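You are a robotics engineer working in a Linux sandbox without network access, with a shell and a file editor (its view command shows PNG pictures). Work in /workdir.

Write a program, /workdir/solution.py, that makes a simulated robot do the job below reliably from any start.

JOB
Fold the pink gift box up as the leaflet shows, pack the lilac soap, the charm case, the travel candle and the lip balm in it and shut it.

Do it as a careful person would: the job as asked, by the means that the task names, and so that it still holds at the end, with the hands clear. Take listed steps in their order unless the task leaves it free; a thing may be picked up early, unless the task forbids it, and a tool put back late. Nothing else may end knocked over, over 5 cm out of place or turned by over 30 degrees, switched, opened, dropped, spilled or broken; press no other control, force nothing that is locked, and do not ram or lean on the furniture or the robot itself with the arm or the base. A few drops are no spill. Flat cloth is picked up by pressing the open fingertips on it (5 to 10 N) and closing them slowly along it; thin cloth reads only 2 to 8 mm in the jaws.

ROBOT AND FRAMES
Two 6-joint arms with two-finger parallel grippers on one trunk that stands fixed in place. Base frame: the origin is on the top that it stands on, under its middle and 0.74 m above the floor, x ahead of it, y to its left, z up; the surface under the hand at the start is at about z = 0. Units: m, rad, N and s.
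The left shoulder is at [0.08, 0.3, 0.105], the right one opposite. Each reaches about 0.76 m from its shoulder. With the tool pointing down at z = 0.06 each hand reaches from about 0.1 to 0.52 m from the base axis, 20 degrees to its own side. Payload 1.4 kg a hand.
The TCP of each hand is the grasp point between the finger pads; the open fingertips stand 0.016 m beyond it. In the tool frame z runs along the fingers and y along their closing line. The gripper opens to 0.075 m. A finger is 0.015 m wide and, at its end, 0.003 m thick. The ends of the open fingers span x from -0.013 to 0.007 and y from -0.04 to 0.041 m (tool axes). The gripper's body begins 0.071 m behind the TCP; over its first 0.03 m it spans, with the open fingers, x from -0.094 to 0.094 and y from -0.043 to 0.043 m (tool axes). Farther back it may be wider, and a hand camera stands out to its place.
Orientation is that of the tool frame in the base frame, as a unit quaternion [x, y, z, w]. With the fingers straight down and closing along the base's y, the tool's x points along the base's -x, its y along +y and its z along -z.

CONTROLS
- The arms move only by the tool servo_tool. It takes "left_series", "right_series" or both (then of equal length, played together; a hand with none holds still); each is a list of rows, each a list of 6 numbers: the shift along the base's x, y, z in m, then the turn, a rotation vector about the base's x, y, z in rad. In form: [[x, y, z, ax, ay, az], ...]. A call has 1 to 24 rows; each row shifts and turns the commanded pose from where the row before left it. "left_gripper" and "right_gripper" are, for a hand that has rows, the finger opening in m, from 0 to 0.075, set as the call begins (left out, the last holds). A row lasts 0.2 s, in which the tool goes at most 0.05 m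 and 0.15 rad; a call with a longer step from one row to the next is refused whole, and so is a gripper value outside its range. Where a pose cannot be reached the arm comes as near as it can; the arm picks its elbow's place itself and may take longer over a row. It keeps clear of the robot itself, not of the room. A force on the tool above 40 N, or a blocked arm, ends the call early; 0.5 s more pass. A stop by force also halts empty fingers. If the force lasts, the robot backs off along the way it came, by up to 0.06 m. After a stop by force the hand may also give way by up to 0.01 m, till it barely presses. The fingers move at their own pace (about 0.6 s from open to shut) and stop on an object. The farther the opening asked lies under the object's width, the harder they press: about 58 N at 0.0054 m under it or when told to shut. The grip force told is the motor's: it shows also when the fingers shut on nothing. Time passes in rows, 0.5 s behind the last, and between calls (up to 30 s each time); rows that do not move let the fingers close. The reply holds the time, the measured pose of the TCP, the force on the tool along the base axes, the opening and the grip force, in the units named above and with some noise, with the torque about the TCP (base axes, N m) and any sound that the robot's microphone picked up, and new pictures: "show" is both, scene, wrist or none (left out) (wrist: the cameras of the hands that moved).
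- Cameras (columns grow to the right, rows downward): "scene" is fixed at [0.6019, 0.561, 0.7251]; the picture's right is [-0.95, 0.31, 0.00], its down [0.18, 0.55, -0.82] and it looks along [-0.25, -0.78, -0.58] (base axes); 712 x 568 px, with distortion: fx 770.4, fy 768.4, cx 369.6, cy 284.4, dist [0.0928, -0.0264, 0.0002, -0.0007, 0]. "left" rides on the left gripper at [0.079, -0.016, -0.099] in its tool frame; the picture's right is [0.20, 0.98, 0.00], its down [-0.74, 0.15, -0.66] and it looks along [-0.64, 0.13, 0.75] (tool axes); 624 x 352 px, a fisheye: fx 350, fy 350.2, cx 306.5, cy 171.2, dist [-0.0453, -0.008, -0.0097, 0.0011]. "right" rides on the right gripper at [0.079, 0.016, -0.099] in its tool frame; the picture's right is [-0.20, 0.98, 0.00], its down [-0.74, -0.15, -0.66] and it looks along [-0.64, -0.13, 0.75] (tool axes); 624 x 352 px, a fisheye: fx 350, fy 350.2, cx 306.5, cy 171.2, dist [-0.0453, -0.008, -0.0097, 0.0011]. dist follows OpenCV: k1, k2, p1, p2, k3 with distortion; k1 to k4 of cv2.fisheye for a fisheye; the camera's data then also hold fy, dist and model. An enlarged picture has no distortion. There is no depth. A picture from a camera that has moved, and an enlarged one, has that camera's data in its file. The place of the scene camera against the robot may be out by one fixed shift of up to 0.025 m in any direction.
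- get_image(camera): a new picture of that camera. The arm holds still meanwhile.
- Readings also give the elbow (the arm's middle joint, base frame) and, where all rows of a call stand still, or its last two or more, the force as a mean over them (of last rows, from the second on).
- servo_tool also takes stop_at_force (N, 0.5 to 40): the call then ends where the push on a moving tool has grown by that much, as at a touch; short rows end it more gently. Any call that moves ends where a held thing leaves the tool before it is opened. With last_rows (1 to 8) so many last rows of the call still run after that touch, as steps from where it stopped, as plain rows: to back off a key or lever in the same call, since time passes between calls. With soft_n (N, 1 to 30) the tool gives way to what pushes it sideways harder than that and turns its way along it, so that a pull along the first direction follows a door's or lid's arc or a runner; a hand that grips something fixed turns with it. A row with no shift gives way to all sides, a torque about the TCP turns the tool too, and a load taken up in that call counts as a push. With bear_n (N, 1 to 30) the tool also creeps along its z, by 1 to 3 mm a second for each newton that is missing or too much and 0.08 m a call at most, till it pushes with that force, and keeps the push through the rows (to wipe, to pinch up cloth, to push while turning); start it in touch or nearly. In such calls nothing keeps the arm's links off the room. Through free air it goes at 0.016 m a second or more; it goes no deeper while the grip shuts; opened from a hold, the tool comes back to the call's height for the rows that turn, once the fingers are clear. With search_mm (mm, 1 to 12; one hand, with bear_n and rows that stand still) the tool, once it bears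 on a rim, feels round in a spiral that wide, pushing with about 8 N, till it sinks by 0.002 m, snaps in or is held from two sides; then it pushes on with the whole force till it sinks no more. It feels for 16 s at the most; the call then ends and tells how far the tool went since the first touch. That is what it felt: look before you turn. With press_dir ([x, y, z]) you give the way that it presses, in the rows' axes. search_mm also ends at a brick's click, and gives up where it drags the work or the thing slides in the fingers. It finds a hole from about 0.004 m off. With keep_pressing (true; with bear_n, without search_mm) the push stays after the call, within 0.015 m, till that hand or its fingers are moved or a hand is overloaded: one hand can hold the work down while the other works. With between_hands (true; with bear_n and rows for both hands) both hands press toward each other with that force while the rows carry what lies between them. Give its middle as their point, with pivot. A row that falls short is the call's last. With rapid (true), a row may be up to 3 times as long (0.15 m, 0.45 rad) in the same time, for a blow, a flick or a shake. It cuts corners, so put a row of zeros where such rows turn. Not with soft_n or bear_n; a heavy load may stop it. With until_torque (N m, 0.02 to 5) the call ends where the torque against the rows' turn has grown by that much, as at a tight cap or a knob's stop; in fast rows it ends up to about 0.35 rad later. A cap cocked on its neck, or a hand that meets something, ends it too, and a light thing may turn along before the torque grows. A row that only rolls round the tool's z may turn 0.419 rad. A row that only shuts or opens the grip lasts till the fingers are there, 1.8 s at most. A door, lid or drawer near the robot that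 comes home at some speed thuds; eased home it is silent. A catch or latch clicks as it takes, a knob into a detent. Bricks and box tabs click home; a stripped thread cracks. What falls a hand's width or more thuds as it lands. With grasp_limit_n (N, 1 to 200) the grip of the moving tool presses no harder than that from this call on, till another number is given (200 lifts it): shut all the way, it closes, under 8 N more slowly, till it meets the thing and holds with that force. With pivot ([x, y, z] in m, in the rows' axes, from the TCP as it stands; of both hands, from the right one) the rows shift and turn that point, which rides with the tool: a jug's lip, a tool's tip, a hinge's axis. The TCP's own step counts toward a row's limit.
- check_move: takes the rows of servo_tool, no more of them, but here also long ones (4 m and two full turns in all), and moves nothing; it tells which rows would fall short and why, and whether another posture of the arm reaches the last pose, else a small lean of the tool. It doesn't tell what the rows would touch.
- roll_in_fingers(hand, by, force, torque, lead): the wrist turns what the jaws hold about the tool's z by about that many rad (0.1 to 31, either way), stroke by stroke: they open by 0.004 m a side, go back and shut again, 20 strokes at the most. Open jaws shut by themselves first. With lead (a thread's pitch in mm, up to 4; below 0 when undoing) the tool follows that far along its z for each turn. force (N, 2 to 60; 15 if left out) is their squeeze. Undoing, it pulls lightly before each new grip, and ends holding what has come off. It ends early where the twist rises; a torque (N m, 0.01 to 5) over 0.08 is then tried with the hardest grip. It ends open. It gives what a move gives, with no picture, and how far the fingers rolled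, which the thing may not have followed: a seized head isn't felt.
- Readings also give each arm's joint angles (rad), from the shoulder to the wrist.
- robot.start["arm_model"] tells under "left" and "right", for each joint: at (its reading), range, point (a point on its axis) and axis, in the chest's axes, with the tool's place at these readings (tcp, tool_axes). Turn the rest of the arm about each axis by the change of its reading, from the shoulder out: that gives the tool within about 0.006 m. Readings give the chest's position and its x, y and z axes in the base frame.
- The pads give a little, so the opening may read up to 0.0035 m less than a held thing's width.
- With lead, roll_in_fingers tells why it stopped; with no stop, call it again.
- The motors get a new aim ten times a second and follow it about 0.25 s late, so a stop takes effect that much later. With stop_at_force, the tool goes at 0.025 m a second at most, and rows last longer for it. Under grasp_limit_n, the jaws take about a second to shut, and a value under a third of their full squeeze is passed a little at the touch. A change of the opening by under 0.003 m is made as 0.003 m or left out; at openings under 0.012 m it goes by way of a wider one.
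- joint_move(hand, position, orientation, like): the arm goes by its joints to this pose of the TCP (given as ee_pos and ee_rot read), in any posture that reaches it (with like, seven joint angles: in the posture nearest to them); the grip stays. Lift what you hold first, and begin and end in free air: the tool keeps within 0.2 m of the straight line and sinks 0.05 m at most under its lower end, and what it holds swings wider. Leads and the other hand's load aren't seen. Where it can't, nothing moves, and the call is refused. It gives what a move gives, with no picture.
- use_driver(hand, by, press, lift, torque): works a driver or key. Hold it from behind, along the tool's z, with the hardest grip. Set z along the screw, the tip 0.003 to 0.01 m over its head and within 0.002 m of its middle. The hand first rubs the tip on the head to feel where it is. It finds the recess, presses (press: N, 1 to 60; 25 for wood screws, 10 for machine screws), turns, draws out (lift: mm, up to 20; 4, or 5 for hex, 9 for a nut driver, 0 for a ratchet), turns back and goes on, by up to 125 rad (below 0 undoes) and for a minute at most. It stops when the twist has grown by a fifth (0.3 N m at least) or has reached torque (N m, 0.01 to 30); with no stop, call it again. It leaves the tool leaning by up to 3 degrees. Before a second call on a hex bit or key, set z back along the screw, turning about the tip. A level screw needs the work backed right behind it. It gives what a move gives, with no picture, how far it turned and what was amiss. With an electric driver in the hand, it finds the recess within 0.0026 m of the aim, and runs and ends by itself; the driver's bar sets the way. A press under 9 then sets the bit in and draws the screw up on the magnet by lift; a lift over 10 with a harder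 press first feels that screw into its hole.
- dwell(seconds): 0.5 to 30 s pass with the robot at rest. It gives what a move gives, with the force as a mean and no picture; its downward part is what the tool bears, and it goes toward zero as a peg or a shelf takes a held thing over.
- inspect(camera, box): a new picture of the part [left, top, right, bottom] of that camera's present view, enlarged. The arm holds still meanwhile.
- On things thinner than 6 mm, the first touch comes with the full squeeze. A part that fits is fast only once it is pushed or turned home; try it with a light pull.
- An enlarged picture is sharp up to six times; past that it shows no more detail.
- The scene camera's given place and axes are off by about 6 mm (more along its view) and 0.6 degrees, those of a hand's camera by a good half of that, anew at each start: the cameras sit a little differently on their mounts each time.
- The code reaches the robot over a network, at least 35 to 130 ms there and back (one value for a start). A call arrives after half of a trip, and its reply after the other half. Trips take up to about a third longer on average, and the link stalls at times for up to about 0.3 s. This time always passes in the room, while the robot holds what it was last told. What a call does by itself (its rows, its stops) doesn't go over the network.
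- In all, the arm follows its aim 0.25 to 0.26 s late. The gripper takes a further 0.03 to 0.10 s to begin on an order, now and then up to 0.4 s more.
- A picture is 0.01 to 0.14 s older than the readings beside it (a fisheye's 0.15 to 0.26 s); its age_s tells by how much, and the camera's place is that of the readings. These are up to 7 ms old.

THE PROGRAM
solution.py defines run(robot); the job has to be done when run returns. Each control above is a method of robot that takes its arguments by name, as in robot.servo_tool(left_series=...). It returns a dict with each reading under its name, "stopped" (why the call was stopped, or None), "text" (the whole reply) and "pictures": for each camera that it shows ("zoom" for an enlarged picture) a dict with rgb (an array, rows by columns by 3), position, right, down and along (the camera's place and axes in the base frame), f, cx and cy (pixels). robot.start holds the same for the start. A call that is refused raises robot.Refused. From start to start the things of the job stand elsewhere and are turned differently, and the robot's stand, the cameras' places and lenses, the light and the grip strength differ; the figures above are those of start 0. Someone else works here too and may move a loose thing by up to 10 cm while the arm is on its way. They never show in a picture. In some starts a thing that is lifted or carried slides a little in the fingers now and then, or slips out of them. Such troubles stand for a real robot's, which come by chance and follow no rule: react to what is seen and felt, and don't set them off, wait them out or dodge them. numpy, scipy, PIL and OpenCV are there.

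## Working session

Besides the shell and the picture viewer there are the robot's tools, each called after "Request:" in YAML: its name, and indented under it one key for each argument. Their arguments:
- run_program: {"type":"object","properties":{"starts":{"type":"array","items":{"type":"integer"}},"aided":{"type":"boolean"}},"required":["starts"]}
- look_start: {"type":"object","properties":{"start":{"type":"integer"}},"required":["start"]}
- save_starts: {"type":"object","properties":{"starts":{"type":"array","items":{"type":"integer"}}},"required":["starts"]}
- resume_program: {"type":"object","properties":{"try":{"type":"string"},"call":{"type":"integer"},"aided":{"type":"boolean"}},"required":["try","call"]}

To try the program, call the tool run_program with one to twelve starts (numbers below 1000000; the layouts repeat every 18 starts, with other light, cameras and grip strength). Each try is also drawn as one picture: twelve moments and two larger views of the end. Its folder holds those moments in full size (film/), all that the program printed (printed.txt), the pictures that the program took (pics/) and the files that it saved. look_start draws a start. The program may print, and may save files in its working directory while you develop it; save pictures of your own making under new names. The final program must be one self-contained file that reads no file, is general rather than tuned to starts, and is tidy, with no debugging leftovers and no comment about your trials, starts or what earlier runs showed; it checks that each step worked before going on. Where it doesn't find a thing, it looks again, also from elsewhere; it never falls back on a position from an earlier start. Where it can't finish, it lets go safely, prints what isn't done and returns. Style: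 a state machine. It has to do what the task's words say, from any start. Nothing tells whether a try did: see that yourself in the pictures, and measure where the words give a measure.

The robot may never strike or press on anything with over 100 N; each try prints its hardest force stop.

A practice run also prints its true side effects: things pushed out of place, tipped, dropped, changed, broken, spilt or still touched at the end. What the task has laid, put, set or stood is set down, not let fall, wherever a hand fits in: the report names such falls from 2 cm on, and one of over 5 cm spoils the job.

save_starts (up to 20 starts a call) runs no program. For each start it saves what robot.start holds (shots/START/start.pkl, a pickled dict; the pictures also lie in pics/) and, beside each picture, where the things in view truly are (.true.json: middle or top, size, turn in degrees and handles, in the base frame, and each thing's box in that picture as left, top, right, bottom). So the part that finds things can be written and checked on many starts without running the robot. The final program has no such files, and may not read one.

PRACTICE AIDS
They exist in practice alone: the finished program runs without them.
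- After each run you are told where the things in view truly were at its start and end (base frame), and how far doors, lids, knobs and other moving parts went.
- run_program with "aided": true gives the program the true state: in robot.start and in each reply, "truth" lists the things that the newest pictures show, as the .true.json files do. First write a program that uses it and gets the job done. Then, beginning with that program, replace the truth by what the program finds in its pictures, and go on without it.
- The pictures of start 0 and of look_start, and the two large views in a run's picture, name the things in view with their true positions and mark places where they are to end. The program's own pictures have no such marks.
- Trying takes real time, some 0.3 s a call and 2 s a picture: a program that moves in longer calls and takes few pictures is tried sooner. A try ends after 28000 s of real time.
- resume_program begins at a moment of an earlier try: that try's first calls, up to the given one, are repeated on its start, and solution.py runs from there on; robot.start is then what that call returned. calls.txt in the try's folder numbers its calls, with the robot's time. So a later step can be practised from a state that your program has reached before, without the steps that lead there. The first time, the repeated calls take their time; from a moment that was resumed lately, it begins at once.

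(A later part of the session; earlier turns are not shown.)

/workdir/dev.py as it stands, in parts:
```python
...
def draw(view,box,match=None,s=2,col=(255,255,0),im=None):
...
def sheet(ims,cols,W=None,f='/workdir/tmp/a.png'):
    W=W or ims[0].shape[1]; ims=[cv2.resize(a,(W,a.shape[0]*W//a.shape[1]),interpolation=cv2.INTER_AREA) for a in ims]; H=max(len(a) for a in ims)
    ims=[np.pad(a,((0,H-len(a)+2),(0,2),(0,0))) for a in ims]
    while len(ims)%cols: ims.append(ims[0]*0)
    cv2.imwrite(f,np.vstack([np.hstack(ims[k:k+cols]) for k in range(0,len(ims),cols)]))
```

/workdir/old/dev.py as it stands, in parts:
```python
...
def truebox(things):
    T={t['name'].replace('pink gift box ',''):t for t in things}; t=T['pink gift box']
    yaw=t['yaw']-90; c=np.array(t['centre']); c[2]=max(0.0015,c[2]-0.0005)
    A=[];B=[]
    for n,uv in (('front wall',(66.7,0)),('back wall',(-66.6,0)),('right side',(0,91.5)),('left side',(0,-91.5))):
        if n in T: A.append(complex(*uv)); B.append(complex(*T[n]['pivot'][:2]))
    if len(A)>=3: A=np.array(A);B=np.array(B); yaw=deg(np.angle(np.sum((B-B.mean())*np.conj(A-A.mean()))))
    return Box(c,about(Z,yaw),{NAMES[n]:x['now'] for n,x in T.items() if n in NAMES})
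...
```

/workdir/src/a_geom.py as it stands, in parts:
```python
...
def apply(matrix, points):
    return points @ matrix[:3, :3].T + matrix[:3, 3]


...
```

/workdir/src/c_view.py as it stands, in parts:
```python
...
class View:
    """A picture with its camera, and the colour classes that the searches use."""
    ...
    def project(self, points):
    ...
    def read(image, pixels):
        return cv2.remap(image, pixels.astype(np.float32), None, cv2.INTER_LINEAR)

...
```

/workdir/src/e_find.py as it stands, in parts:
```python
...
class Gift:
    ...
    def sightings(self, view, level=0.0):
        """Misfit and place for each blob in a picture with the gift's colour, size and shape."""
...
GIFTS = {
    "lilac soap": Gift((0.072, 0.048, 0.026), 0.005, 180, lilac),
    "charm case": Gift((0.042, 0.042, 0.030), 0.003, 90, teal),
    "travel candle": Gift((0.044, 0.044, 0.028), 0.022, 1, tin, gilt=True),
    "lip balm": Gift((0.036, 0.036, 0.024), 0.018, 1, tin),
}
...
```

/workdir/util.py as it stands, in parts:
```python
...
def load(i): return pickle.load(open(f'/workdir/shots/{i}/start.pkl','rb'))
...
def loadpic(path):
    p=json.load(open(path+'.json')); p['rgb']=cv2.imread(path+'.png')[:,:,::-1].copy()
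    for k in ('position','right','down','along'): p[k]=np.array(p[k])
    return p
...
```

```bash
cd /workdir && cat src/g_bench.py src/gg_gifts.py
```

```text
# ---------------------------------------------------------------- handling the box

HIGH_UP = vec(0, -0.35, 1.55, 1.45, -0.7, -1.57)
LOOKOUT = vec(-0.2, -0.03, 1.85, 1.15, -1.03, -1.7)
STAND_BY = vec(-0.05, 0.1, 1.65, 1.2, 0, 0)


def mirrored(hand, posture):
    return posture * vec(HANDS[hand], 1, 1, 1, HANDS[hand], HANDS[hand])


def edge_grip(name, radius, camera_side, offset, lean):
    """A grip across a flap's free edge: the flap, and the tool's pose on the flat blank."""
    panel = PANELS[name]
    return name, pose(panel.hinge + radius * panel.outward + offset * camera_side,
                      tool_axes(-panel.outward, camera_side, lean))


def front_grip(camera_side):
    """A grip from above on the locked front wall."""
    return "base", fingertip(vec(0.0634, 0, 0.016), tool_axes(-Z, camera_side, 15))


def on(box, grip):
    return box.frames[grip[0]] @ grip[1]


def near(a, b, distance, angle):
    step = difference(a, b)
    return norm(step[:3]) < distance and norm(step[3:]) < rad(angle)


class Bench:
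    """Looking at the box, holding it down, gripping its flaps and moving them."""

    def __init__(self, robot):
        self.robot, self.tracker = robot, Tracker()
        self.arms = Arms(robot, self.tracker)
        self.grips, self.balance, self.rested = {}, {}, {}

    @property
    def box(self):
        return self.tracker.box

    def picture(self, camera):
        joints = self.arms.joints(camera) if camera in HANDS else None
        view = View(camera, self.robot.get_image(camera=camera)["pictures"][camera], joints,
                    self.balance.get(camera))
        self.balance[camera] = view.balance
        self.tracker.correct(view)
        return view

    def glance(self, *hands, span=0.02, swing=6):
        """Fits the box to pictures from where the hands are; gives the pictures."""
        views = [self.picture(hand) for hand in hands]
        if self.tracker.observe(views, span, swing) < 0.25 and len(views) > 1:
            self.tracker.locate(views + [self.picture("scene")])
            if self.tracker.observe(views, span, swing) < 0.25:
                raise Trouble("the box is not to be seen")
        return views

    def look(self):
        self.pose_arms(HANDS, LOOKOUT)
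        views = self.glance(*HANDS, span=0.12, swing=40)
        self.rested = self.box.angles
        return views

    def clearance(self):
        return max(0.06, self.box.corners()[:, 2].max() + 0.025)

    def pose_arms(self, hands, posture):
        """Takes arms to a posture; one that reaches over to the other side goes first."""
        over = [hand for hand in hands if HANDS[hand] * self.arms.tool(hand)[1, 3] < 0.04]
        for group in (over, [hand for hand in hands if hand not in over]):
            paths = {hand: self.arms.route(hand, mirrored(hand, posture), self.clearance())
                     for hand in group if norm(self.arms.aim[hand] - mirrored(hand, posture)) > 0}
            if paths:
                self.arms.play(paths, dict.fromkeys(paths, OPEN), 0.048, rest=1)

    def make_way(self, hand):
        """Takes the other hand, if it is idle, out of this one's way."""
        if OTHER[hand] not in self.grips:
            self.pose_arms([OTHER[hand]], STAND_BY)

    def rise(self, *hands, height=0.05):
        """Takes the load off the hands and lifts them straight up."""
        tools = {hand: self.arms.tool(hand) for hand in hands}
        self.arms.play({hand: [self.arms.nearest(hand, pose(share * height * Z) @ tool)
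                               for share in (0, 0.5, 1)] for hand, tool in tools.items()})

    def drag(self, spots, place, force=6.0):
        """Slides the blank to a place under shut fingers that press on it."""
        def pressing(hand, point):
            along = about(X, -12 * HANDS[hand]) @ -Z
            camera_side = about(Z, (165 if len(spots) > 1 else 105) * HANDS[hand]) @ X
            return fingertip(point, tool_axes(along, camera_side, 10))

        stages, paths = self.box.stages(self.box.placed(place)), {}
        for hand, spot in spots.items():
            points = [apply(box.place @ invert(self.box.place), spot) for box in stages]
            paths[hand] = [self.arms.solve(hand, pressing(hand, spot))] + [
                self.arms.solve(hand, pressing(hand, end),
                                force * (0.55 * (end - start) / (norm(end - start) + 1e-3) - Z))
                for start, end in zip([spot, spot] + points, [spot] + points)]
        self.arms.travel({hand: pressing(hand, spot + 0.02 * Z) for hand, spot in spots.items()},
                         dict.fromkeys(spots, 0), self.clearance())
        self.tracker.expect(stages[-1])
        self.arms.play(paths, pace=0.018)
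        self.rise(*spots, height=0.03)

    def slide_on(self, grips, shape, run_in=0.04, sink=0.0):
        """Slides open jaws over the edges of low flaps, as they lie in `shape`."""
        tools = {hand: pose(-sink * Z) @ on(shape, grip) for hand, grip in grips.items()}
        ready = {hand: pose(run_in * shape.place[:3, :3] @ PANELS[grips[hand][0]].outward) @ tool
                 for hand, tool in tools.items()}
        self.arms.travel(ready, dict.fromkeys(grips, 0.044), self.clearance())
        self.arms.settle(ready)
        self.arms.play({hand: self.arms.line(hand, tool) for hand, tool in tools.items()},
                       pace=0.02)

    def take(self, hand, grip, opening=0.04, shape=None):
        """Grips a raised flap, coming along the fingers; the jaws turn it as it is in `shape`."""
        shape = shape or self.box
        tool = pose(on(self.box, grip)[:3, 3], on(shape, grip)[:3, :3])
        self.make_way(hand)
        self.arms.travel({hand: tool @ pose(-0.045 * Z)}, {hand: opening}, self.clearance())
        self.arms.settle({hand: tool @ pose(-0.045 * Z)})
        self.arms.move(hand, tool)
        self.clamp({hand: grip}, shape)

    def clamp(self, grips, shape):
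        """Shuts the jaws on flaps, and checks that there is card between them."""
        self.grips.update(grips)
        self.arms.play({hand: [self.arms.solve(hand, on(shape, grip))]
                        for hand, grip in grips.items()}, dict.fromkeys(grips, 0), rest=2)
        self.check_grips()
        self.tracker.expect(shape)

    def check_grips(self):
        for hand, (name, _) in self.grips.items():
            if not 0.001 < self.arms.width(hand) < 0.014:
                raise Trouble(f"the {hand} hand does not hold the {name} panel")

    def guide(self, *goals, **loads):
        """Takes the box through these states by the flaps that the hands hold.

        A hand's load is a panel and a force along that panel's normal.
        """
        stages = [box for start, goal in zip((self.box, *goals), goals)
                  for box in start.stages(goal)]
        paths = {}
        for hand, grip in self.grips.items():
            name, force = loads.get(hand, ("base", 0))
            paths[hand] = [self.arms.solve(hand, on(box, grip), force * box.frames[name][:3, 2])
                           for box in stages]
        self.arms.play(paths)
        self.tracker.expect(goals[-1])
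        self.check_grips()

    def release(self, hand, opening=0.04):
        """Takes the load off the jaws, opens them and draws them off the flap."""
        self.grips.pop(hand, None)
        self.arms.play({hand: [self.arms.joints(hand)]}, may_slip=True)
        self.arms.grip({hand: opening})
        tool = self.arms.tool(hand)
        self.arms.play({hand: [self.arms.nearest(hand, tool @ pose(-way * Z))
                               for way in (0.02, 0.04)]})

    def shift_box(self, place, grips):
        """Moves the box as far toward a place as the best of these wall grips allows."""
        stages = [self.box] + self.box.stages(self.box.placed(place))

        def merit(choice):
            hand, grip = choice
            hover = self.arms.ease(hand, on(self.box, grip) @ pose(-0.06 * Z))
            ease = np.minimum.accumulate([min(hover, self.arms.ease(hand, on(box, grip)))
                                          for box in stages])
            return np.sum(ease > 0.12), np.sum(np.maximum(ease, 0))

        hand, grip = max(((hand, grip) for hand in HANDS for grip in grips), key=merit)
        count = merit((hand, grip))[0]
        if count < 2:
            raise Trouble("no hand can move the box")
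        self.take(hand, grip, 0.024)
        self.guide(self.box.raised(0.002), stages[count - 1].raised(0.002), stages[count - 1])
        self.arms.settle({hand: on(self.box, grip)})
        self.release(hand, 0.024)
        self.look()


# ---------------------------------------------------------------- handling the gifts

WORK_WIDTH = 0.45
BOX_LEAN = (0, 12, 26, 40)
ANY_LEAN = (-25, -12, *BOX_LEAN)


def grasp(place, lean):
    """The tool pose that grips a gift standing at a place."""
    return place @ fingertip(vec(-0.0001 * lean, 0, 0.008), tool_axes(-Z, X, lean))


def above(tool):
    return pose(0.055 * Z) @ tool


def turned(place, period):
    """The places that look the same when a thing's outline repeats every `period` degrees."""
    return [place @ pose(ORIGIN, about(Z, a)) for a in range(0, 360, max(period, 30))]


class Packer(Bench):
    """Finding the gifts and carrying them."""

    def __init__(self, robot):
        super().__init__(robot)
        self.gifts, self.spots, self.load = {}, [], None

    def scan(self, views):
        """Adds pictures from high up, outward for as long as the table goes on."""
        for hand, s in HANDS.items():
            for swing, y in ((0, 0), (0.65, 0.33), (1.3, 0.5), (1.85, 0.7)):
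                beyond = bare_table([view for view in views if view.name == hand])
                if swing and not beyond[:, s * CELLS[0, :, 1] > y].any():
                    break
                self.pose_arms([hand], HIGH_UP + vec(swing, 0, 0, 0, 0, 0))
                views += self.glance(hand, span=0.05)
        self.pose_arms(HANDS, HIGH_UP)
        return views

    def note_gifts(self, views, names):
        """Takes the most trustworthy sighting of each gift."""
        for view in views:
            self.tracker.correct(view)
        for name in names:
            found = [(misfit + 0.12 * norm(place[:2, 3] - view.eye[:2]), place)
                     for view in views for misfit, place in GIFTS[name].sightings(view)]
            self.gifts.pop(name, None)
            if found:
                self.gifts[name] = min(found, key=lambda f: f[0])[1]

    def easiest(self, hand, places, lean):
        """The ease of the easiest grasp at these places, and its place."""
        return max(((self.arms.ease(hand, grasp(place, lean), above(grasp(place, lean))), place)
                    for place in places), key=lambda option: option[0])

    def plan(self, name, targets, leans):
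        """The easiest way to take a gift to one of the targets: ease, hand, lean, from, to."""
        plans = []
        for hand in HANDS:
            for lean in leans:
                first, source = self.easiest(hand, turned(self.gifts[name], GIFTS[name].period), lean)
                second, target = self.easiest(hand, targets, lean)
                merit = min(first, second, 0.25 - 0.001 * abs(lean - 12)) + 0.01 * first
                plans.append((merit, hand, lean, source, target))
        return max(plans, key=lambda plan: plan[0])

    def sight(self, hand, name, place, tolerance):
        """Where the hand's camera sees a gift that ought to be near a place, or None."""
        found = [seen for _, seen in sorted(GIFTS[name].sightings(self.picture(hand), place[2, 3]),
                                            key=lambda sighting: sighting[0])
                 if norm(seen[:3, 3] - place[:3, 3]) < tolerance]
        if not found:
            return None
        spin = bearing(found[0][:, 0]) - bearing(place[:, 0])
        period = GIFTS[name].period
        return found[0] @ pose(ORIGIN, about(Z, -period * round(spin / period)))

    def hover(self, name, targets, leans):
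        """Brings a hand over a gift, looking again until the gift is right under it."""
        for _ in range(4):
            merit, hand, lean, source, target = self.plan(name, targets, leans)
            if merit < 0:
                raise Trouble(f"the {name} is out of reach")
            self.make_way(hand)
            self.arms.travel({hand: above(grasp(source, lean))}, {hand: OPEN}, self.clearance(), 1)
            seen = self.sight(hand, name, source, 0.13)
            if seen is None:
                break
            self.gifts[name] = seen
            if near(seen, source, 0.022, 15):
                return hand, lean, seen, target
        del self.gifts[name]
        raise Trouble(f"the {name} is not where it was seen")

    def carry(self, name, targets, leans):
        """Picks a gift up and sets it down at one of the targets."""
        hand, lean, source, target = self.hover(name, targets, leans)
        start, end = grasp(source, lean), grasp(target, lean)
        self.arms.move(hand, pose(0.03 * Z) @ start)
        self.arms.move(hand, start)
        self.arms.settle({hand: start})
        self.arms.grip({hand: 0})
        self.load = name, hand, start
        self.check_load()
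        self.arms.travel({hand: above(end)}, height=self.clearance() + 0.005, rest=1)
        self.check_load()
        held = self.arms.tool(hand) @ invert(start) @ source
        seen = self.sight(hand, name, held, 0.02)
        if seen is not None:
            end = pose(-apply(invert(held), seen[:3, 3])[0] * target[:3, 0]) @ end
        self.arms.settle({hand: above(end)})
        self.gifts[name] = target
        self.set_down(hand, end)

    def check_load(self):
        name, hand, _ = self.load
        if abs(self.arms.width(hand) - GIFTS[name].width) > 0.007:
            raise Trouble(f"the {name} is not held square")

    def set_down(self, hand, tool):
        self.arms.play({hand: self.arms.line(hand, tool) + [self.arms.solve(hand, tool, -1.5 * Z)]},
                       pace=0.015)
        self.arms.grip({hand: min(OPEN, self.arms.width(hand) + 0.009)})
        self.load = None
        self.rise(hand)
```

```bash
cd /workdir && sed -n 1,260p src/h_job.py
```

```text
# ---------------------------------------------------------------- the job

CALIBRATION = [vec(-0.45, 0.4, 1.55, 1.2, -0.5, -1.2), vec(0.2, 0.1, 2.25, 1.3, -1.25, -1.65),
               vec(0.15, -0.2, 2.4, 1.1, -1.2, -0.45), vec(-1, -0.05, 1.95, 1.2, 0.05, 1.8),
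               vec(-0.9, 0.2, 1.7, 1.2, 0.35, 0.6)]
SIDES = {"left": "side+", "right": "side-"}
WINGS = {"right": "wing+", "left": "wing-"}
SIDE_GRIPS = [edge_grip(name, 0.033, s * X, 0, 15) for name in SIDES.values() for s in (1, -1)]
WALL_GRIPS = SIDE_GRIPS + [front_grip(Y), front_grip(-Y)]

# Each ear's hand, and how far it is overbent. The ear of the side that no hand holds while the
# front is rolled is bent less, so that it springs against the front wall.
EARS = {"back ear+": ("left", 175), "front ear+": ("left", 135),
        "back ear-": ("right", 175), "front ear-": ("right", 175)}

# Each gift's place in the box: x, y and heading.
SLOTS = {"lilac soap": (-0.005, 0.05, 0), "charm case": (0.014, -0.055, 90),
         "travel candle": (-0.038, -0.01, 0), "lip balm": (0.016, -0.004, 90)}

# For each state: where to start again after trouble, and the creases that are then in doubt.
FRONT, LID = ["front", "top", "inner"], ["back", "lid", "tuck"]
RESTARTS = {
    "survey": ("survey", []),
    "clear_table": ("survey", []),
    "centre_blank": ("survey", []),
    "calibrate": ("calibrate", []),
    "overhang": ("overhang", []),
    "lift_sides": ("lift_sides", SIDES.values()),
    "fold_side": ("lift_sides", SIDES.values()),
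    "fold_ear": ("fold_ear", EARS),
    "raise_front": ("raise_front", FRONT),
    "roll_front": ("lock_front", FRONT),
    "lock_front": ("lock_front", ["front"]),
    "fold_tuck": ("fold_tuck", LID),
    "fold_wing": ("fold_wing", WINGS.values()),
    "crease_wings": ("fold_wing", WINGS.values()),
    "pack": ("pack", []),
    "raise_lid": ("check_lid", LID),
    "tuck_in": ("check_lid", LID),
}


def springs_to(angle):
    """The angle at which a crease comes to rest after it has been bent so far."""
    return 0.533 * (angle - 9) + 2


class Job(Packer):
    """The states. Each looks whether its work is done, does one piece of it if not, and
    gives the name of the state that comes next."""

    def __init__(self, robot):
        super().__init__(robot)
        self.edge, self.packed = None, []
        self.state, self.failed, self.trouble, self.visits = "survey", None, None, Counter()

    def survey(self):
        self.pose_arms(HANDS, HIGH_UP * vec(1, 1, 1, 1, 0, 0))
        self.pose_arms(HANDS, HIGH_UP)
        views = [self.picture("scene")]
        self.tracker.locate(views)
        self.tracker.observe(views, 0.03, 8)
        self.note_gifts(self.scan(views), GIFTS)
        self.spots = free_spots(views[1:])
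        self.arms.bounds = CELLS[0, bare_table(views[1:]).sum(0) > 25, 1][[0, -1]]
        return "clear_table"

    def clear_table(self):
        for name, place in self.gifts.items():
            if abs(place[1, 3]) < WORK_WIDTH:
                self.park(name, relay=True)
                return "clear_table"
        return "centre_blank"

    def park(self, name, relay=False):
        """Carries a gift out of the work area, or else relays it to the hand that can."""
        others = [place[:3, 3] for other, place in self.gifts.items() if other != name]
        spots = [spot for spot in self.spots if all(norm(spot - other) > 0.1 for other in others)]
        aside = [spot for spot in spots if abs(spot[1]) > WORK_WIDTH + 0.02]
        aside.sort(key=lambda spot: norm((spot[0] - 0.22, abs(spot[1]) - 0.55))
                   + 0.1 * norm(spot - self.gifts[name][:3, 3]))
        midway = sorted(spots + [self.box.centre + CARD / 2 * Z],
                        key=lambda spot: norm(spot - 0.27 * X)) if relay else []
        for spot in aside[:12] + midway[:1]:
            targets = turned(pose(spot), 45)
            if self.plan(name, targets, ANY_LEAN)[0] > 0.01:
                return self.carry(name, targets, ANY_LEAN)
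        raise Trouble(f"there is no place to put the {name} aside")

    def centre_blank(self):
        middle = apply(self.box.place, -0.045 * X)
        if abs(middle[1]) < 0.09:
            return "calibrate"
        hand = "left" if middle[1] > 0 else "right"
        spot = middle + max(0.0, 0.24 - middle[0]) * X
        self.make_way(hand)
        self.drag({hand: spot}, pose(vec(0.26 - spot[0], -1.1 * spot[1], 0)) @ self.box.place)
        self.look()
        return "centre_blank"

    def calibrate(self):
        """Learns the arms' errors from pictures of the blank in several postures."""
        views = self.look()
        for hand in HANDS:
            self.make_way(hand)
            for posture in CALIBRATION:
                self.pose_arms([hand], posture)
                self.glance(hand)
        for view in views:
            self.tracker.correct(view)
        self.edge = front_edge(views)
        return "overhang"

    def overhang(self):
        """Slides the blank until its front ears stand out over the table's edge."""
        goal = lying(self.edge - 0.022, 0, 0)
        miss = difference(self.box.place, goal)
        if abs(miss[0]) + 0.12 * abs(miss[5]) < 0.024 and abs(miss[1]) < 0.03:
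            return "lift_sides"
        swing = np.clip(deg(miss[5]), -60, 60)
        if abs(swing) > 35:
            goal = lying(0.25, 0, self.box.heading + swing) @ pose(0.04 * X)
        middle = apply(self.box.place, -0.04 * X)
        self.drag({hand: middle + 0.1 * s * about(Z, -swing / 2) @ Y
                   for hand, s in HANDS.items()}, goal)
        self.look()
        return "overhang"

    def lift_sides(self):
        """Bends the side walls by their front ears, far enough to be gripped themselves."""
        flat = {hand: name for hand, name in SIDES.items() if self.box.angles[name] < 25}
        if not flat:
            return "fold_side"
        if not near(self.box.place, lying(self.edge - 0.022, 0, 0), 0.04, 12):
            return "overhang"
        grips = {hand: edge_grip(name, 0.033, -X, -0.088, 22) for hand, name in flat.items()}

        def bent(box, angle):
            return box.folded(dict.fromkeys(flat.values(), angle))

        if len(flat) == 1:
            self.make_way(*flat)
        self.slide_on(grips, bent(self.box, 25), sink=0.007)
        self.clamp(grips, bent(self.box, 25).raised(0.002))
        home = self.box.placed(lying(0.3, 0, 0))
        self.guide(bent(home, 45).raised(0.002), bent(home, 84), bent(home, springs_to(84)))
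        for hand in flat:
            self.release(hand, 0.03)
        self.tracker.expect(self.box, flat.values())
        self.look()
        return "lift_sides"

    def fold_side(self):
        for hand, name in SIDES.items():
            if self.box.angles[name] < 62:
                s = HANDS[hand]
                self.take(hand, edge_grip(name, 0.04, -X, 0, 15), 0.03)
                self.guide(self.box.placed(lying(0.3, 0.03 * s, -8 * s)).folded({name: 138}))
                self.guide(self.box.placed(lying(0.29, 0, 0)).folded({name: 74}))
                self.release(hand)
                self.tracker.expect(self.box, [name])
                self.look()
                return "fold_side"
        return "fold_ear"

    def fold_ear(self):
        due = [name for name, (_, most) in EARS.items()
               if self.box.angles[name] < springs_to(most) - 22]
        if not due:
            return "raise_front"
        name, panel = due[0], PANELS[due[0]]
        hand, most = EARS[name]
        station = lying(0.29, 0, 8 * HANDS[hand])
        if not near(self.box.place, station, 0.06, 24):
            self.shift_box(station, SIDE_GRIPS)
            return "fold_ear"
        grip = name, fingertip(panel.hinge + 0.038 * panel.outward,
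                               tool_axes(-HANDS[hand] * Y, -panel.outward))

        def within_reach(box, angles, margin):
            for angle in angles:
                if self.arms.ease(hand, on(box.folded({name: angle}), grip)) > margin:
                    return box.folded({name: angle})
            raise Trouble(f"the {name} is out of reach")

        self.take(hand, grip, shape=within_reach(self.box, np.arange(self.box.angles[name], 90, 5), 0.15))
        bent = within_reach(self.box.placed(station), range(most, 100, -5), 0)
        rest = springs_to(bent.angles[name] - 12)
        self.guide(bent)
        self.guide(bent.placed(lying(0.28, 0, 0)).folded({name: rest + 10}))
        self.release(hand)
        self.tracker.expect(self.box.folded({name: rest}), [name])
        self.look()
        return "fold_ear"

    def raise_front(self):
        """The right hand tips the box by a side wall, so that the left can grip the front."""
        wall, edge = edge_grip("side-", 0.033, -X, 0.04, 28), edge_grip("inner", 0.03, Y, 0.015, 20)
        if self.arms.ease("right", on(self.box, wall), on(self.box, wall) @ pose(-0.05 * Z)) < 0.03:
            self.shift_box(lying(0.29, 0, 20), SIDE_GRIPS)
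            return "raise_front"
        self.take("right", wall)
        flat = self.box.placed(lying(0.27, 0.05, 70)).folded({"side-": 80})
        if self.box.angles["front"] > 30:
            self.guide(flat.raised(0.003), flat)
            self.guide(flat.folded({"side-": 94}), right=("base", -14))
            return "roll_front"
        tipped = flat.placed(flat.place @ motion(vec(0, 0, 0, rad(-18), 0, 0), 0.11 * Y))
        self.guide(flat.raised(0.004), tipped.folded({"side-": 75}))
        self.slide_on({"left": edge}, flat.folded({"front": 25}), run_in=0.05)
        self.guide(flat)
        self.clamp({"left": edge}, flat.folded({"front": 25}))
        self.guide(flat.folded({"front": 80, "side-": 76}), right=("base", -10), left=("front", 3))
        self.guide(flat.folded({"front": 80, "side-": 94}), flat.folded({"front": 92, "side-": 94}),
                   right=("base", -12), left=("front", 3.5))
        self.guide(self.box.folded({"front": 50}), right=("base", -14))
        self.release("left")
        self.tracker.expect(self.box.folded({"front": 42}), ["front"])
        self.glance("left")
        return "roll_front"

    def roll_front(self):
        """While the right hand holds the box, the left rolls the inner wall over the ears."""
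        opening = 0.038

        def aim(point, tilt, offset, force, torque=ORIGIN):
            tool = fingertip(point, about(Y, tilt) @ tool_axes(-Z, Y, 15), offset)
            axes = self.box.place[:3, :3]
            return self.arms.solve("left", self.box.place @ tool, axes @ force, axes @ torque)

        def push(front, roll, force, gap=0.0):
            top = min(68, max(roll / 2, roll - 12))
            frame = Box(lying(0, 0, 0), {"front": front, "top": top, "inner": roll - top}).frames["inner"]
            return aim(apply(frame, vec(0.142, 0.025, -CARD / 2 - gap)),
                       np.interp(roll, (50, 125), (25, 4)), -opening / 2 - 0.002,
                       force * frame[:3, 2] - np.interp(roll, (30, 125), (0, 6)) * X)

        def roll(angles, force):
            self.arms.play({"left": [push(90, angle, force) for angle in angles]}, pace=0.012)

        def pinch(width, *where):
            self.arms.play({"left": [aim(*where)]}, {"left": width}, 0.012, 1, may_slip=True)

        self.arms.play({"left": self.arms.route("left", push(self.box.angles["front"], 8, 0, 0.03),
                                                self.clearance())}, {"left": opening}, rest=1)
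        self.glance("left")
        start = self.box.angles["front"]
        if start < 28:
            raise Trouble("the front wall is not up")
        self.arms.play({"left": [push(start + share * (90 - start), 10, 2.5 * share)
                                 for share in np.linspace(0, 1, 5)]}, pace=0.02)
        roll((25, 40, 55), 5)
        roll((70, 88), 7)
        # Easing off lets an ear that the wall has dragged along slide back under the wall's top.
        for _ in range(5):
            for angles, force in (((78,), 2), ((95,), 7), ((85,), 2), ((105, 125), 7)):
                roll(angles, force)
            if apply(self.arms.tool("left"), vec(0, -opening / 2, TIP))[2] < 0.046:
                break
        else:
```

```bash
cd /workdir && sed -n 261,500p src/h_job.py; cat src/z_dev.py mkdev out
```

```text
            raise Trouble("an ear is in the inner wall's way")
        self.guide(self.box.folded({"side-": 89}), right=("base", -14))
        for width, height, load in ((0.03, 0.012, 3), (0.02, 0.019, 0), (0.012, 0.019, 0),
                                    (0.006, 0.018, 0)):
            pinch(width, vec(0.0682, 0.025, height), 0, width / 2, vec(-3, 0, -load))
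        for width, tilt in ((0.006, -3), (0.012, -10)):
            pinch(width, vec(0.0585, 0.025, 0.015), tilt, -width / 2, vec(-3, 0, -7), -0.7 * Y)
        pinch(0.035, vec(0.0633, 0.025, 0.018), 0, 0, ORIGIN)
        self.rise("left")
        self.release("right", 0.018)
        self.tracker.expect(self.box.folded({"front": 89, "top": 80, "inner": 100, "side+": 89,
                                             "front ear+": 90, "front ear-": 90}), ["front"])
        self.look()
        return "lock_front"

    def lock_front(self):
        """Presses on the wall's top until both tabs have clicked home."""
        if self.box.angles["front"] < 78:
            return "raise_front"
        tool = self.box.place @ fingertip(vec(0.0615, 0, 0.0445), tool_axes(-Z, X))
        self.make_way("left")
        self.arms.travel({"left": pose(0.015 * Z) @ tool}, {"left": OPEN})
        self.arms.settle({"left": pose(0.012 * Z) @ tool})
        self.arms.play({"left": [self.arms.solve("left", tool, -force * Z) for force in (3, 15, 27)]},
                       pace=0.01, rest=2)
        self.rise("left")
        self.tracker.expect(self.box.folded({"top": 90, "inner": 90}), ["front"])
        self.look()
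        return "fold_tuck" if self.arms.clicks >= 2 else "lock_front"

    def fold_tuck(self):
        """The left hand tips the box by its front, so that the right can grip the lid's flap."""
        if self.box.angles["tuck"] > 30 and self.box.angles["back"] > 9:
            return "fold_wing"
        wall, edge = front_grip(Y), edge_grip("tuck", 0.027, Y, 0, 25)
        flat = self.box.placed(lying(0.27, 0.08, 108))
        self.take("left", wall)
        self.guide(flat.raised(0.003),
                   flat.placed(flat.place @ motion(vec(0, 0, 0, 0, rad(6), 0), 0.068 * X)))
        self.slide_on({"right": edge}, self.box.folded({"tuck": 20}))
        self.guide(flat)
        self.clamp({"right": edge}, flat.folded({"tuck": 25, "back": 4}))
        self.guide(flat.folded({"tuck": 95, "back": 1}),
                   flat.folded({"tuck": 30, "lid": 8, "back": 64}))
        self.guide(flat.folded({"tuck": 48, "lid": 2, "back": 22}))
        self.release("right")
        self.release("left")
        self.tracker.expect(flat.folded({"tuck": 44, "lid": 1, "back": 17}), ["back", "tuck"])
        self.look()
        return "fold_tuck"

    def fold_wing(self):
        for hand, name in WINGS.items():
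            if self.box.angles[name] < 50:
                station = lying(0.15, 0, 180)
                if not near(self.box.place, station, 0.03, 10):
                    self.shift_box(station, WALL_GRIPS)
                    return "fold_wing"
                grips = {hand: edge_grip(name, 0.028, X, -0.015, 20)}
                shape = self.box.folded({name: max(20, self.box.angles[name])})
                self.make_way(hand)
                self.slide_on(grips, shape, sink=0.006)
                self.clamp(grips, shape)
                self.guide(shape.placed(lying(0.17, 0, 180 - 12 * HANDS[hand])).folded({name: 135}))
                self.guide(shape.placed(station).folded({name: 75}))
                self.release(hand)
                self.tracker.expect(self.box.folded({name: 67}), [name])
                self.look()
                return "fold_wing"
        return "crease_wings"

    def crease_wings(self):
        """Both hands iron the wings flat on the lid, so that they spring back to upright."""
        if min(self.box.angles[name] for name in WINGS.values()) > 82:
            return "pack"
        if not near(self.box.place, lying(0.15, 0, 180), 0.04, 12):
            self.shift_box(lying(0.15, 0, 180), WALL_GRIPS)
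            return "crease_wings"
        opening, flat = 0.036, self.box.folded({"back": 0, "lid": 0})

        def finger(hand, box, inward, height):
            spot = vec(-0.181, -HANDS[hand] * (0.087 - inward), height)
            axes = box.place[:3, :3] @ about(X, 22 * HANDS[hand]) @ tool_axes(-Z, X, 10)
            return fingertip(apply(box.frames["lid"], spot), axes, HANDS[hand] * opening / 2)

        self.arms.travel({hand: finger(hand, self.box, -0.032, 0.06) for hand in HANDS},
                         dict.fromkeys(HANDS, opening), self.clearance())
        for *where, squeeze, load in ((self.box, -0.028, 0.021, 0, 0), (self.box, -0.003, 0.021, 1.8, 0),
                                      (flat, 0, 0.021, 2, 0), (flat, 0.01, 0.017, 4.5, 2),
                                      (flat, 0.025, 0, 4, 7)):
            self.arms.play({hand: [self.arms.solve(hand, finger(hand, *where),
                                                   squeeze * s * flat.place[:3, 1] - load * Z)]
                            for hand, s in HANDS.items()}, pace=0.015)
        self.rise(*HANDS, height=0.07)
        self.tracker.expect(self.box.folded(dict.fromkeys(WINGS.values(), 89)), WINGS.values())
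        self.look()
        return "crease_wings"

    def pack(self):
        station = lying(0.27, 0.085, 95)
        if not near(self.box.place, station, 0.035, 10):
            self.shift_box(station, WALL_GRIPS)
            return "pack"
        due = [name for name in GIFTS if name not in self.packed]
        if not due:
            return "raise_lid"
        name = due[0]
        if name not in self.gifts:
            self.note_gifts(self.scan([]), due)
            return "pack"
        slots = turned(self.box.place @ lying(*SLOTS[name]), 180)
        if self.plan(name, slots, BOX_LEAN)[0] < 0.02:
            self.park(name)
            return "pack"
        self.carry(name, slots, BOX_LEAN)
        self.packed.append(name)
        self.tracker.expect(self.box)
        self.look()
        return "pack"

    def poke(self, hand, point, pitch, force=ORIGIN):
        """Joint aims for a fingertip at a point, the hand coming from its own end of the box."""
        along = vec(-HANDS[hand] * np.cos(rad(pitch)), 0, -np.sin(rad(pitch)))
        return self.arms.solve(hand, self.box.place @ fingertip(point, tool_axes(along, Y, 12)),
                               self.box.place[:3, :3] @ force)

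    def raise_lid(self):
        """The right fingertip swings back wall and lid up; the left hand steadies the box."""
        def push(back, lid, pitch, radius):
            frame = Box(np.eye(4), {"back": back, "lid": lid}).frames["lid"]
            return self.poke("right", apply(frame, vec(-0.109 - radius, 0, -CARD)), pitch,
                             0.14 / radius * frame[:3, 2])

        def lead(*points):
            self.arms.play({"left": [self.poke("left", vec(x, 0, z), pitch)
                                     for x, z, pitch in points]}, {"left": 0}, rest=1)

        self.take("left", front_grip(Y), 0.022)
        self.guide(self.box.placed(lying(0.28, 0.09, 95)))
        self.pose_arms(["right"], LOOKOUT)
        self.glance("right")
        under = [self.poke("right", vec(x, 0, 0.012), 25) for x in (-0.28, -0.24, -0.2)]
        self.arms.play({"right": self.arms.route("right", under[0], self.clearance())},
                       {"right": 0}, 0.048)
        self.arms.play({"right": under + [push(back, 5, 18, 0.085)
                                          for back in (20, 35, 50, 65, 80, 90)]}, pace=0.025)
        self.arms.play({"right": [push(70, 0, 18, 0.085)]})
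        self.release("left", 0.022)
        self.arms.play({"left": [self.poke("left", vec(0.1, 0, 0.07), 65)]})
        lead((0.1, 0.04, 40), (0.068, 0.028, 35))
        self.arms.play({"right": [push(90, *step) for step in (
            (5, 18, 0.09), (20, 25, 0.09), (35, 35, 0.085), (50, 45, 0.08), (60, 50, 0.075))]},
            pace=0.02)
        lead((0.115, 0.05, 40), (0.115, 0.13, 55))
        self.tracker.expect(self.box.folded({"back": 90, "lid": 60}), ["lid"])
        self.glance("left")
        return "tuck_in"

    def tuck_in(self):
        """The left fingertip folds the flap in behind the front; the right steadies the box."""
        def push(lid, tuck, pitch, force, gap=0.0):
            frame = Box(np.eye(4), {"back": 88, "lid": lid, "tuck": tuck}).frames["tuck"]
            return self.poke("left", apply(frame, vec(-0.2543, 0, -CARD - gap)), pitch,
                             force * frame[:3, 2])

        def steady(force):
            return self.poke("right", vec(-0.07, 0, 0.032), 25, force * X)

        lid = self.box.angles["back"] + self.box.angles["lid"] - 88
        if lid < 45:
            raise Trouble("the lid is not over the box")
        self.arms.play({"left": [push(lid, 45, 55, 0, 0.025), push(lid + 4, 60, 55, 1.7)]},
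                       pace=0.02)
        self.arms.play({"right": [self.poke("right", vec(x, 0, z), pitch) for x, z, pitch in (
            (-0.05, 0.09, 40), (-0.1, 0.09, 30), (-0.1, 0.032, 25))] + [steady(1)]}, pace=0.025)
        for step in ((66, 80, 45, 4), (68, 106, 40, 6), (74, 106, 35, 6), (82, 102, 35, 5.5)):
            self.arms.play({"left": [push(*step)], "right": [steady(step[-1])]}, pace=0.012)
        self.arms.play({"left": [self.poke("left", vec(0.075, 0, 0.055), 35)],
                        "right": [steady(1)]}, pace=0.012)
        self.arms.play({"left": [self.poke("left", vec(x, 0, z), pitch, -load * Z)
                                 for x, z, pitch, load in ((0.075, 0.085, 55, 0), (0.042, 0.085, 70, 0),
                                                           (0.042, 0.06, 70, 2), (0.042, 0.044, 70, 6))]},
                       pace=0.02)
        self.rise("left")
        self.release("right", 0)
        self.tracker.expect(self.box.folded({"back": 88, "lid": 90, "tuck": 89}), ["back", "lid"])
        self.look()
        return "check_lid"

    def check_lid(self):
        return "done" if self.box.angles["back"] + self.box.angles["lid"] > 170 else "raise_lid"

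    def let_go(self):
        """Sets down what is carried, frees the hands and lifts them clear."""
        if self.load:
            name, hand, start = self.load
            self.load = None
            self.gifts.pop(name, None)
            if self.arms.width(hand) > 0.015:
                if not near(self.arms.tool(hand), start, 0.02, 10):
                    self.arms.travel({hand: above(start)}, height=self.clearance() + 0.005)
                self.set_down(hand, start)
        for hand in list(self.grips):
            self.release(hand, 0.03)
        self.rise(*HANDS, height=0.06)

    def recover(self):
        """Lets go, finds the box anew and goes back to the start of the step that failed."""
        state, creases = RESTARTS[self.failed]
        self.let_go()
        self.tracker.expect(Box(lying(*self.box.centre[:2], self.box.heading), self.rested), creases)
        self.look()
        return state

    def step(self):
        try:
            return getattr(self, self.state)()
        except (Trouble, self.robot.Refused) as trouble:
            self.trouble = trouble
            if self.state != "recover":
                self.failed = self.state
            return "recover"

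    def work(self):
        while self.state != "done" and self.visits[self.state] < 14:
            self.visits[self.state] += 1
            self.state = self.step()


def run(robot):
    Job(robot).work()
import builtins,pickle,base64,traceback,time
_f=open('out.txt','w')
def say(*a): builtins.print(*a,file=_f,flush=True)
class Spy:
    def __init__(s,r): s.r=r; s.start=r.start; s.Refused=r.Refused; s.n=CALL0; s.log=[]; s.true=None; s.T={}; s.clock=0; s.see(r.start); s.npic=0
    def see(s,r):
        if r.get('truth'):
            s.true=truebox(r['truth'],s.true); s.T.update({t['name']:t for t in r['truth']})
        s.clock=r.get('clock',s.clock)
    def __getattr__(s,name):
        def call(**k):
            r=getattr(s.r,name)(**k); s.n+=1; s.see(r); s.npic+=name in('get_image','inspect')
            s.log.append((s.n,name,k,{'where':[(f.name,f.lineno) for f in traceback.extract_stack() if f.filename==run.__code__.co_filename][:-1],**{a:b for a,b in r.items() if a!='pictures'}}))
            if name in('servo_tool','dwell'):
                for l in r['text'].split('\n'):
                    if not any(w in l[:22] for w in ('clock','ee_pos','ee_rot','wrist_force','moment','grip_width','grasp_force','joint angles','elbow:','chest','joints allow','mean force','stops so far','stopped in')): say('  >>',s.n,l[-120:])
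            return r
        return call
def plain(b): return b and (b.place,b.angles)
def gap(b,t):
    d=difference(t.place,b.place); return '%+.0f %+.0f %+.1f'%(d[0]*1e3,d[1]*1e3,deg(d[5]))+''.join(' %s %.0f/%.0f'%(SHORT[n],b.angles[n],t.angles[n]) for n in CREASES if abs(b.angles[n]-t.angles[n])>9)
class Dev(Job):
    def __init__(s,robot):
        super().__init__(robot); s.looks=[]; s.snaps=[]; s.scene=None; s.pics={}; t=s.tracker; observe=t.observe
        def watched(views,span,swing):
            s.looks.append(dict(n=s.robot.n,pics=[v.number for v in views],span=span,swing=swing,loose=set(t.loose),guess=plain(t.box),true=plain(s.robot.true),errors=t.errors.copy(),spread=t.spread.copy(),state=s.state))
            q=observe(views,span,swing); s.looks[-1].update(q=q,found=plain(t.box))
            if s.robot.true: say('  . look',s.robot.n,''.join(v.name[0] for v in views),'q%.2f'%q,gap(t.box,s.robot.true))
            return q
        t.observe=watched
    def picture(s,c):
        v=super().picture(c); v.number=s.robot.npic-1; s.pics[v.number]=dict(n=s.robot.n,cam=c,joints=v.joints,balance=v.balance,camera=v.camera,T={n:t for n,t in s.robot.T.items() if n in GIFTS}); return v
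    def note(s,tag=''):
        r=s.arms.reply
        say('  ',s.robot.n,tag,boxstr(s.robot.true),'| w %.1f %.1f'%(r['left_grip_width']*1e3,r['right_grip_width']*1e3),'F',*[np.round(r[h+'_wrist_force']).astype(int).tolist() for h in HANDS])
    def zoom(s,half=0.16,P=(0,0,0.02)):
        s.scene=s.scene or s.picture('scene'); P=apply((s.robot.true or s.box).place,vec(*P)); c=s.scene.project(P); w=half*s.scene.lens['f']/norm(P-s.scene.eye)
        b=[int(x) for x in (max(0,c[0]-w),max(0,c[1]-w*.8),min(712,c[0]+w),min(568,c[1]+w*.8))]
        if b[2]-b[0]>30 and b[3]-b[1]>30: s.robot.inspect(camera='scene',box=b)
    def gifterr(s,n):
        t=s.robot.T.get(n); return n[:5]+(' none' if n not in s.gifts else ' ?' if not t else ' %s'%np.round((s.gifts[n][:2,3]-t['centre'][:2])*1e3).astype(int).tolist())
    def note_gifts(s,views,names):
        super().note_gifts(views,names); say('  . gifts',*map(s.gifterr,names))
    def carry(s,name,*a):
        super().carry(name,*a); say('  . put',s.gifterr(name),s.gifts[name][:2,3].round(2))
    def snap(s):
        t=s.tracker
        s.snaps.append((s.robot.n,pickle.dumps({**{k:v for k,v in s.__dict__.items() if k not in('robot','tracker','arms','looks','snaps','scene','pics','trouble')},'aim':dict(s.arms.aim),'clicks':s.arms.clicks,'errors':t.errors,'spread':t.spread,'box':plain(s.box),'true':plain(s.robot.true),'T':s.robot.T})))
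    def step(s):
        s.snap()
        if s.state==LAST or s.robot.clock>float(OPT.get('until',1e9)): raise KeyboardInterrupt
        say('==',s.state,s.robot.n,'t%.0f'%s.robot.clock,boxstr(s.robot.true)); return super().step()
    def recover(s):
        say('!! TROUBLE',s.trouble,[f.name for f in traceback.extract_tb(s.trouble.__traceback__)][1:]); s.note(); s.zoom()
        s.troubles=getattr(s,'troubles',0)+1
        if s.troubles>int(OPT.get('troubles',4)): raise KeyboardInterrupt
        return super().recover()
def run(robot):
    spy=Spy(robot); j=Dev(spy)
    if SNAP:
        d=pickle.loads(base64.b64decode(SNAP)); j.arms.aim=d.pop('aim'); j.arms.clicks=d.pop('clicks'); j.tracker.errors=d.pop('errors'); j.tracker.spread=d.pop('spread'); j.tracker.box=Box(*d.pop('box')); t=d.pop('true'); spy.true=t and Box(*t); spy.T=d.pop('T'); j.__dict__.update(d)
        j.state=FIRST or j.state; j.troubles=0
    try: j.work()
    except KeyboardInterrupt: pass
    except Exception: say('!! CRASH',traceback.format_exc(-4)[-900:])
    j.snap(); say('== END',j.state,spy.n,'t%.0f'%spy.clock,boxstr(spy.true))
    try: j.zoom()
    finally: pickle.dump(dict(log=spy.log,looks=j.looks,snaps=j.snaps,pics=j.pics),open('log.pkl','wb'))
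#!/usr/bin/env python3
"""mkdev [last=STATE] [from=RUN:STATE[:k]] [first=STATE] [extra=file]"""
import sys,glob,pickle,base64,py_compile
o=dict(a.split('=') for a in sys.argv[1:]); snap='';n=0
if 'from' in o:
    r,st,*k=o['from'].split(':'); d=sorted(glob.glob(f'/workdir/runs/{r}*'))[-1]
    n,b=[(n,b) for n,b in pickle.load(open(d+'/log.pkl','rb'))['snaps'] if pickle.loads(b)['state']==st][int(k[0]) if k else 0]
    snap=base64.b64encode(b).decode(); print('resume',d.split('/')[-1],'call',n)
s=''.join(open(f).read() for f in sorted(glob.glob('/workdir/src/[a-h]*_*.py'))+['/workdir/src/y_truth.py'])
s+=f"CALL0={n}; FIRST={o.get('first')!r}; LAST={o.get('last')!r}; SNAP={snap!r}; OPT={o!r}\n"+open('/workdir/src/z_dev.py').read()
if 'extra' in o: s+=open(o['extra']).read()
open('/workdir/solution.py','w').write(s); py_compile.compile('/workdir/solution.py',doraise=True)
#!/bin/bash
# out [run] [start] [grep]
r=${1:-.}; [ $r = . ] && r=$(ls /workdir/runs|tail -1|cut -c1-3)
for d in /workdir/runs/${r}_start${2:-*}; do echo "#### $(basename $d)"; grep -E "${3:-.}" $d/out.txt | cut -c1-170; done
```

```bash
cd /workdir && cat dev.py show.py util.py lg.py; ls runs/061_start12 runs/061_start12/pics | head -60
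```

```text
import glob,json,pickle,sys,copy,os
sys.path.insert(0,'/workdir')
for f in sorted(glob.glob('/workdir/src/[a-h]*_*.py')): exec(compile(open(f).read(),f,'exec'))
from util import loadpic
exec(open('/workdir/src/y_truth.py').read())
def draw(view,box,match=None,s=2,col=(255,255,0),im=None):
    if im is None: im=cv2.resize(np.ascontiguousarray(np.asarray(view.lens['rgb'])[:,:,::-1]),None,fx=s,fy=s,interpolation=cv2.INTER_CUBIC)
    for n,F in (box.frames.items() if box else ()):
        o=PANELS[n].outline; P=apply(F,np.concatenate([np.linspace(a,b,int(norm(a-b)/0.004)+2) for a,b in zip(o,np.roll(o,-1,0))]))
        P=P+F[:3,2]*CARD/2*np.sign((view.eye-F[:3,3])@F[:3,2])
        for p in view.project(P)[~box.hides(view.eye,P)]: cv2.circle(im,(int((p[0]+.5)*s),int((p[1]+.5)*s)),1,col,-1)
    if match is not None:
        for p in match[3]: cv2.circle(im,(int((p[0]+.5)*s),int((p[1]+.5)*s)),1,(0,0,255),-1)
    return im
def sheet(ims,cols,W=None,f='/workdir/tmp/a.png'):
    W=W or ims[0].shape[1]; ims=[cv2.resize(a,(W,a.shape[0]*W//a.shape[1]),interpolation=cv2.INTER_AREA) for a in ims]; H=max(len(a) for a in ims)
    ims=[np.pad(a,((0,H-len(a)+2),(0,2),(0,0))) for a in ims]
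    while len(ims)%cols: ims.append(ims[0]*0)
    cv2.imwrite(f,np.vstack([np.hstack(ims[k:k+cols]) for k in range(0,len(ims),cols)]))
import sys,glob,cv2,numpy as np
# show.py run [cols] [width] [sel...]
r=sorted(glob.glob('/workdir/runs/*'))[-1] if sys.argv[1]=='.' else sorted(glob.glob(f'/workdir/runs/{sys.argv[1]}*'))[-1]
cols=int(sys.argv[2]); W=int(sys.argv[3])
f=[x for x in sorted(glob.glob(r+'/pics/*.png'),key=lambda s:int(s.split('/')[-1].split('_')[0])) if '/000_' not in x]
if len(sys.argv)>5: f=[x for x in f if sys.argv[5] in x]
if len(sys.argv)>4:
    s=eval('np.s_['+sys.argv[4]+']'); f=[f[i] for i in s] if isinstance(s,tuple) else f[s]
z=[]
H=max(int(W*cv2.imread(x).shape[0]/cv2.imread(x).shape[1]) for x in f)
for x in f:
    a=cv2.imread(x); a=cv2.resize(a,(W,int(W*a.shape[0]/a.shape[1])),interpolation=cv2.INTER_AREA); a=(255*(a/255.)**0.8).astype(np.uint8)
    o=np.zeros((H,W,3),np.uint8); o[:len(a)]=a; cv2.putText(o,x.split('/')[-1][:-4],(4,16),0,0.55,(0,255,255),1); o[:,-1]=255; o[-1]=255; z.append(o)
while len(z)%cols: z.append(z[0]*0)
cv2.imwrite('/workdir/tmp/a.png',np.vstack([np.hstack(z[k:k+cols]) for k in range(0,len(z),cols)])); print(r,len(f))
import json,pickle,numpy as np,cv2
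def load(i): return pickle.load(open(f'/workdir/shots/{i}/start.pkl','rb'))
def truth(i):
    T={}
    for c in ['left','right','scene']:
        for t in json.load(open(f'/workdir/shots/{i}/pics/000_{c}.true.json'))['things']: T[t['name']]=t
    return T
def loadpic(path):
    p=json.load(open(path+'.json')); p['rgb']=cv2.imread(path+'.png')[:,:,::-1].copy()
    for k in ('position','right','down','along'): p[k]=np.array(p[k])
    return p
def proj(p,P):
    P=np.asarray(P,float); d=P-p['position']
    x=d@p['right']; y=d@p['down']; z=d@p['along']
    m=p.get('model')
    if m=='fisheye':
        r=np.hypot(x,y)+1e-12; th=np.arctan2(r,z); k=p['dist']; t2=th*th
        td=th*(1+t2*(k[0]+t2*(k[1]+t2*(k[2]+t2*k[3])))); td=np.where(th>1.3,9,td); x=x/r*td; y=y/r*td
    else:
        z=np.maximum(z,1e-3); x=x/z;y=y/z
        if m=='radial':
            k1,k2,p1,p2,k3=p['dist']; r2=np.minimum(x*x+y*y,1.2); s=1+r2*(k1+r2*(k2+r2*k3))
            x,y=x*s+2*p1*x*y+p2*(r2+2*x*x),y*s+p1*(r2+2*y*y)+2*p2*x*y
    return np.stack([p['f']*x+p['cx'],p.get('fy',p['f'])*y+p['cy']],-1)
def boxframe(T):
    c=np.array(T['pink gift box']['centre'][:2]); a=np.array(T['pink gift box inner wall']['centre'][:2])-np.array(T['pink gift box back wall']['centre'][:2])
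    return c,np.arctan2(a[1],a[0])
def topview(p,x0,x1,y0,y1,res,z=0,c=(0,0),yaw=0):
    xs=np.arange(x1,x0,-res); ys=np.arange(y1,y0,-res)
    X,Y=np.meshgrid(xs,ys,indexing='ij')
    P=np.stack([c[0]+X*np.cos(yaw)-Y*np.sin(yaw),c[1]+X*np.sin(yaw)+Y*np.cos(yaw),X*0+z],-1)
    uv=proj(p,P).astype(np.float32)
    return cv2.remap(np.ascontiguousarray(p['rgb'][:,:,::-1]),uv[...,0],uv[...,1],cv2.INTER_LINEAR)
# lg.py RUN a b [hand]: print log lines
exec(open('/workdir/dev.py').read())
d=sorted(glob.glob('/workdir/runs/'+sys.argv[1].strip('.')+'*'))[-1]; L=pickle.load(open(d+'/log.pkl','rb')); b=None
for n,name,k,r in L['log']:
    if r.get('truth'): b=truebox(r['truth'],b)
    if int(sys.argv[2])<=n<=int(sys.argv[3]) and name=='servo_tool':
        for h in HANDS:
            if h+'_series' in k: print(n,h[0],len(k[h+'_series']),(np.array(r[h+'_ee_pos'])*1e3).round().astype(int),'F',np.round(r[h+'_wrist_force']).astype(int),'w%.1f'%(r[h+'_grip_width']*1e3),end=' ')
        print(boxstr(b) if len(sys.argv)>4 else '')
runs/061_start12:
calls.txt
film
film.png
log.pkl
out.txt
pics
printed.txt
solution.py

runs/061_start12/pics:
000_left.json
000_left.png
000_right.json
000_right.png
000_scene.json
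000_scene.png
005_scene.json
005_scene.png
007_left.json
007_left.png
010_left.json
010_left.png
012_left.json
012_left.png
014_left.json
014_left.png
017_right.json
017_right.png
019_right.json
019_right.png
025_left.json
025_left.png
033_scene.json
033_scene.png
034_zoom.json
034_zoom.png
038_left.json
038_left.png
039_right.json
039_right.png
043_scene.json
043_scene.png
045_left.json
045_left.png
048_left.json
048_left.png
050_left.json
050_left.png
052_left.json
052_left.png
055_right.json
055_right.png
057_right.json
057_right.png
064_left.json
064_left.png
065_zoom.json
065_zoom.png
070_left.json
```

```bash
cd /workdir && cat >> dev.py <<'EOF'
class Run:
    def __init__(s,r):
        s.d=sorted(glob.glob('/workdir/runs/'+r+'*'))[0]; s.L=pickle.load(open(s.d+'/log.pkl','rb'))
        s.files=[x[:-4] for x in sorted(glob.glob(s.d+'/pics/*.png'),key=lambda s:int(s.split('/')[-1].split('_')[0])) if '/000_' not in x]
        s.byn={p['n']:k for k,p in s.L['pics'].items()}; s.log={e[0]:e for e in s.L['log']}
    def view(s,n):
        k=s.byn[n]; p=s.L['pics'][k]; v=View(p['cam'],loadpic(s.files[k]),p['joints'],p['balance']); v.camera=p['camera']; v.T=p['T']; v.n=n; return v
    def calls(s,fn): return [n for n in s.byn if any(w[0]==fn for w in s.log[n][3]['where'])]
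    def true(s,n):
        b=None
        for e in s.L['log']:
            if e[0]>n: break
            if e[3].get('truth'): b=truebox(e[3]['truth'],b)
        return b
EOF
cat > tmp/t3.py <<'EOF'
exec(open('/workdir/dev.py').read())
ims=[]
for r in sys.argv[1:]:
    R=Run(r)
    for n in R.calls('sight'):
        v=R.view(n); im=draw(v,None,s=1); txt=''
        for name,g in GIFTS.items():
            for m,p in g.sightings(v):
                txt+=' %s %.2f'%(name[:3],m)
                for q in v.project(apply(p,g.rings[0])): cv2.circle(im,tuple(q.round().astype(int)),1,(0,0,255),-1)
        cv2.putText(im,r[-4:]+' %d'%n+txt,(4,16),0,0.6,(0,255,255),2); ims.append(im)
sheet(ims[:16],4,480)
EOF
python3 tmp/t3.py 061_start12 061_start16 061_start0 061_start10
```

```text
(no output)
```

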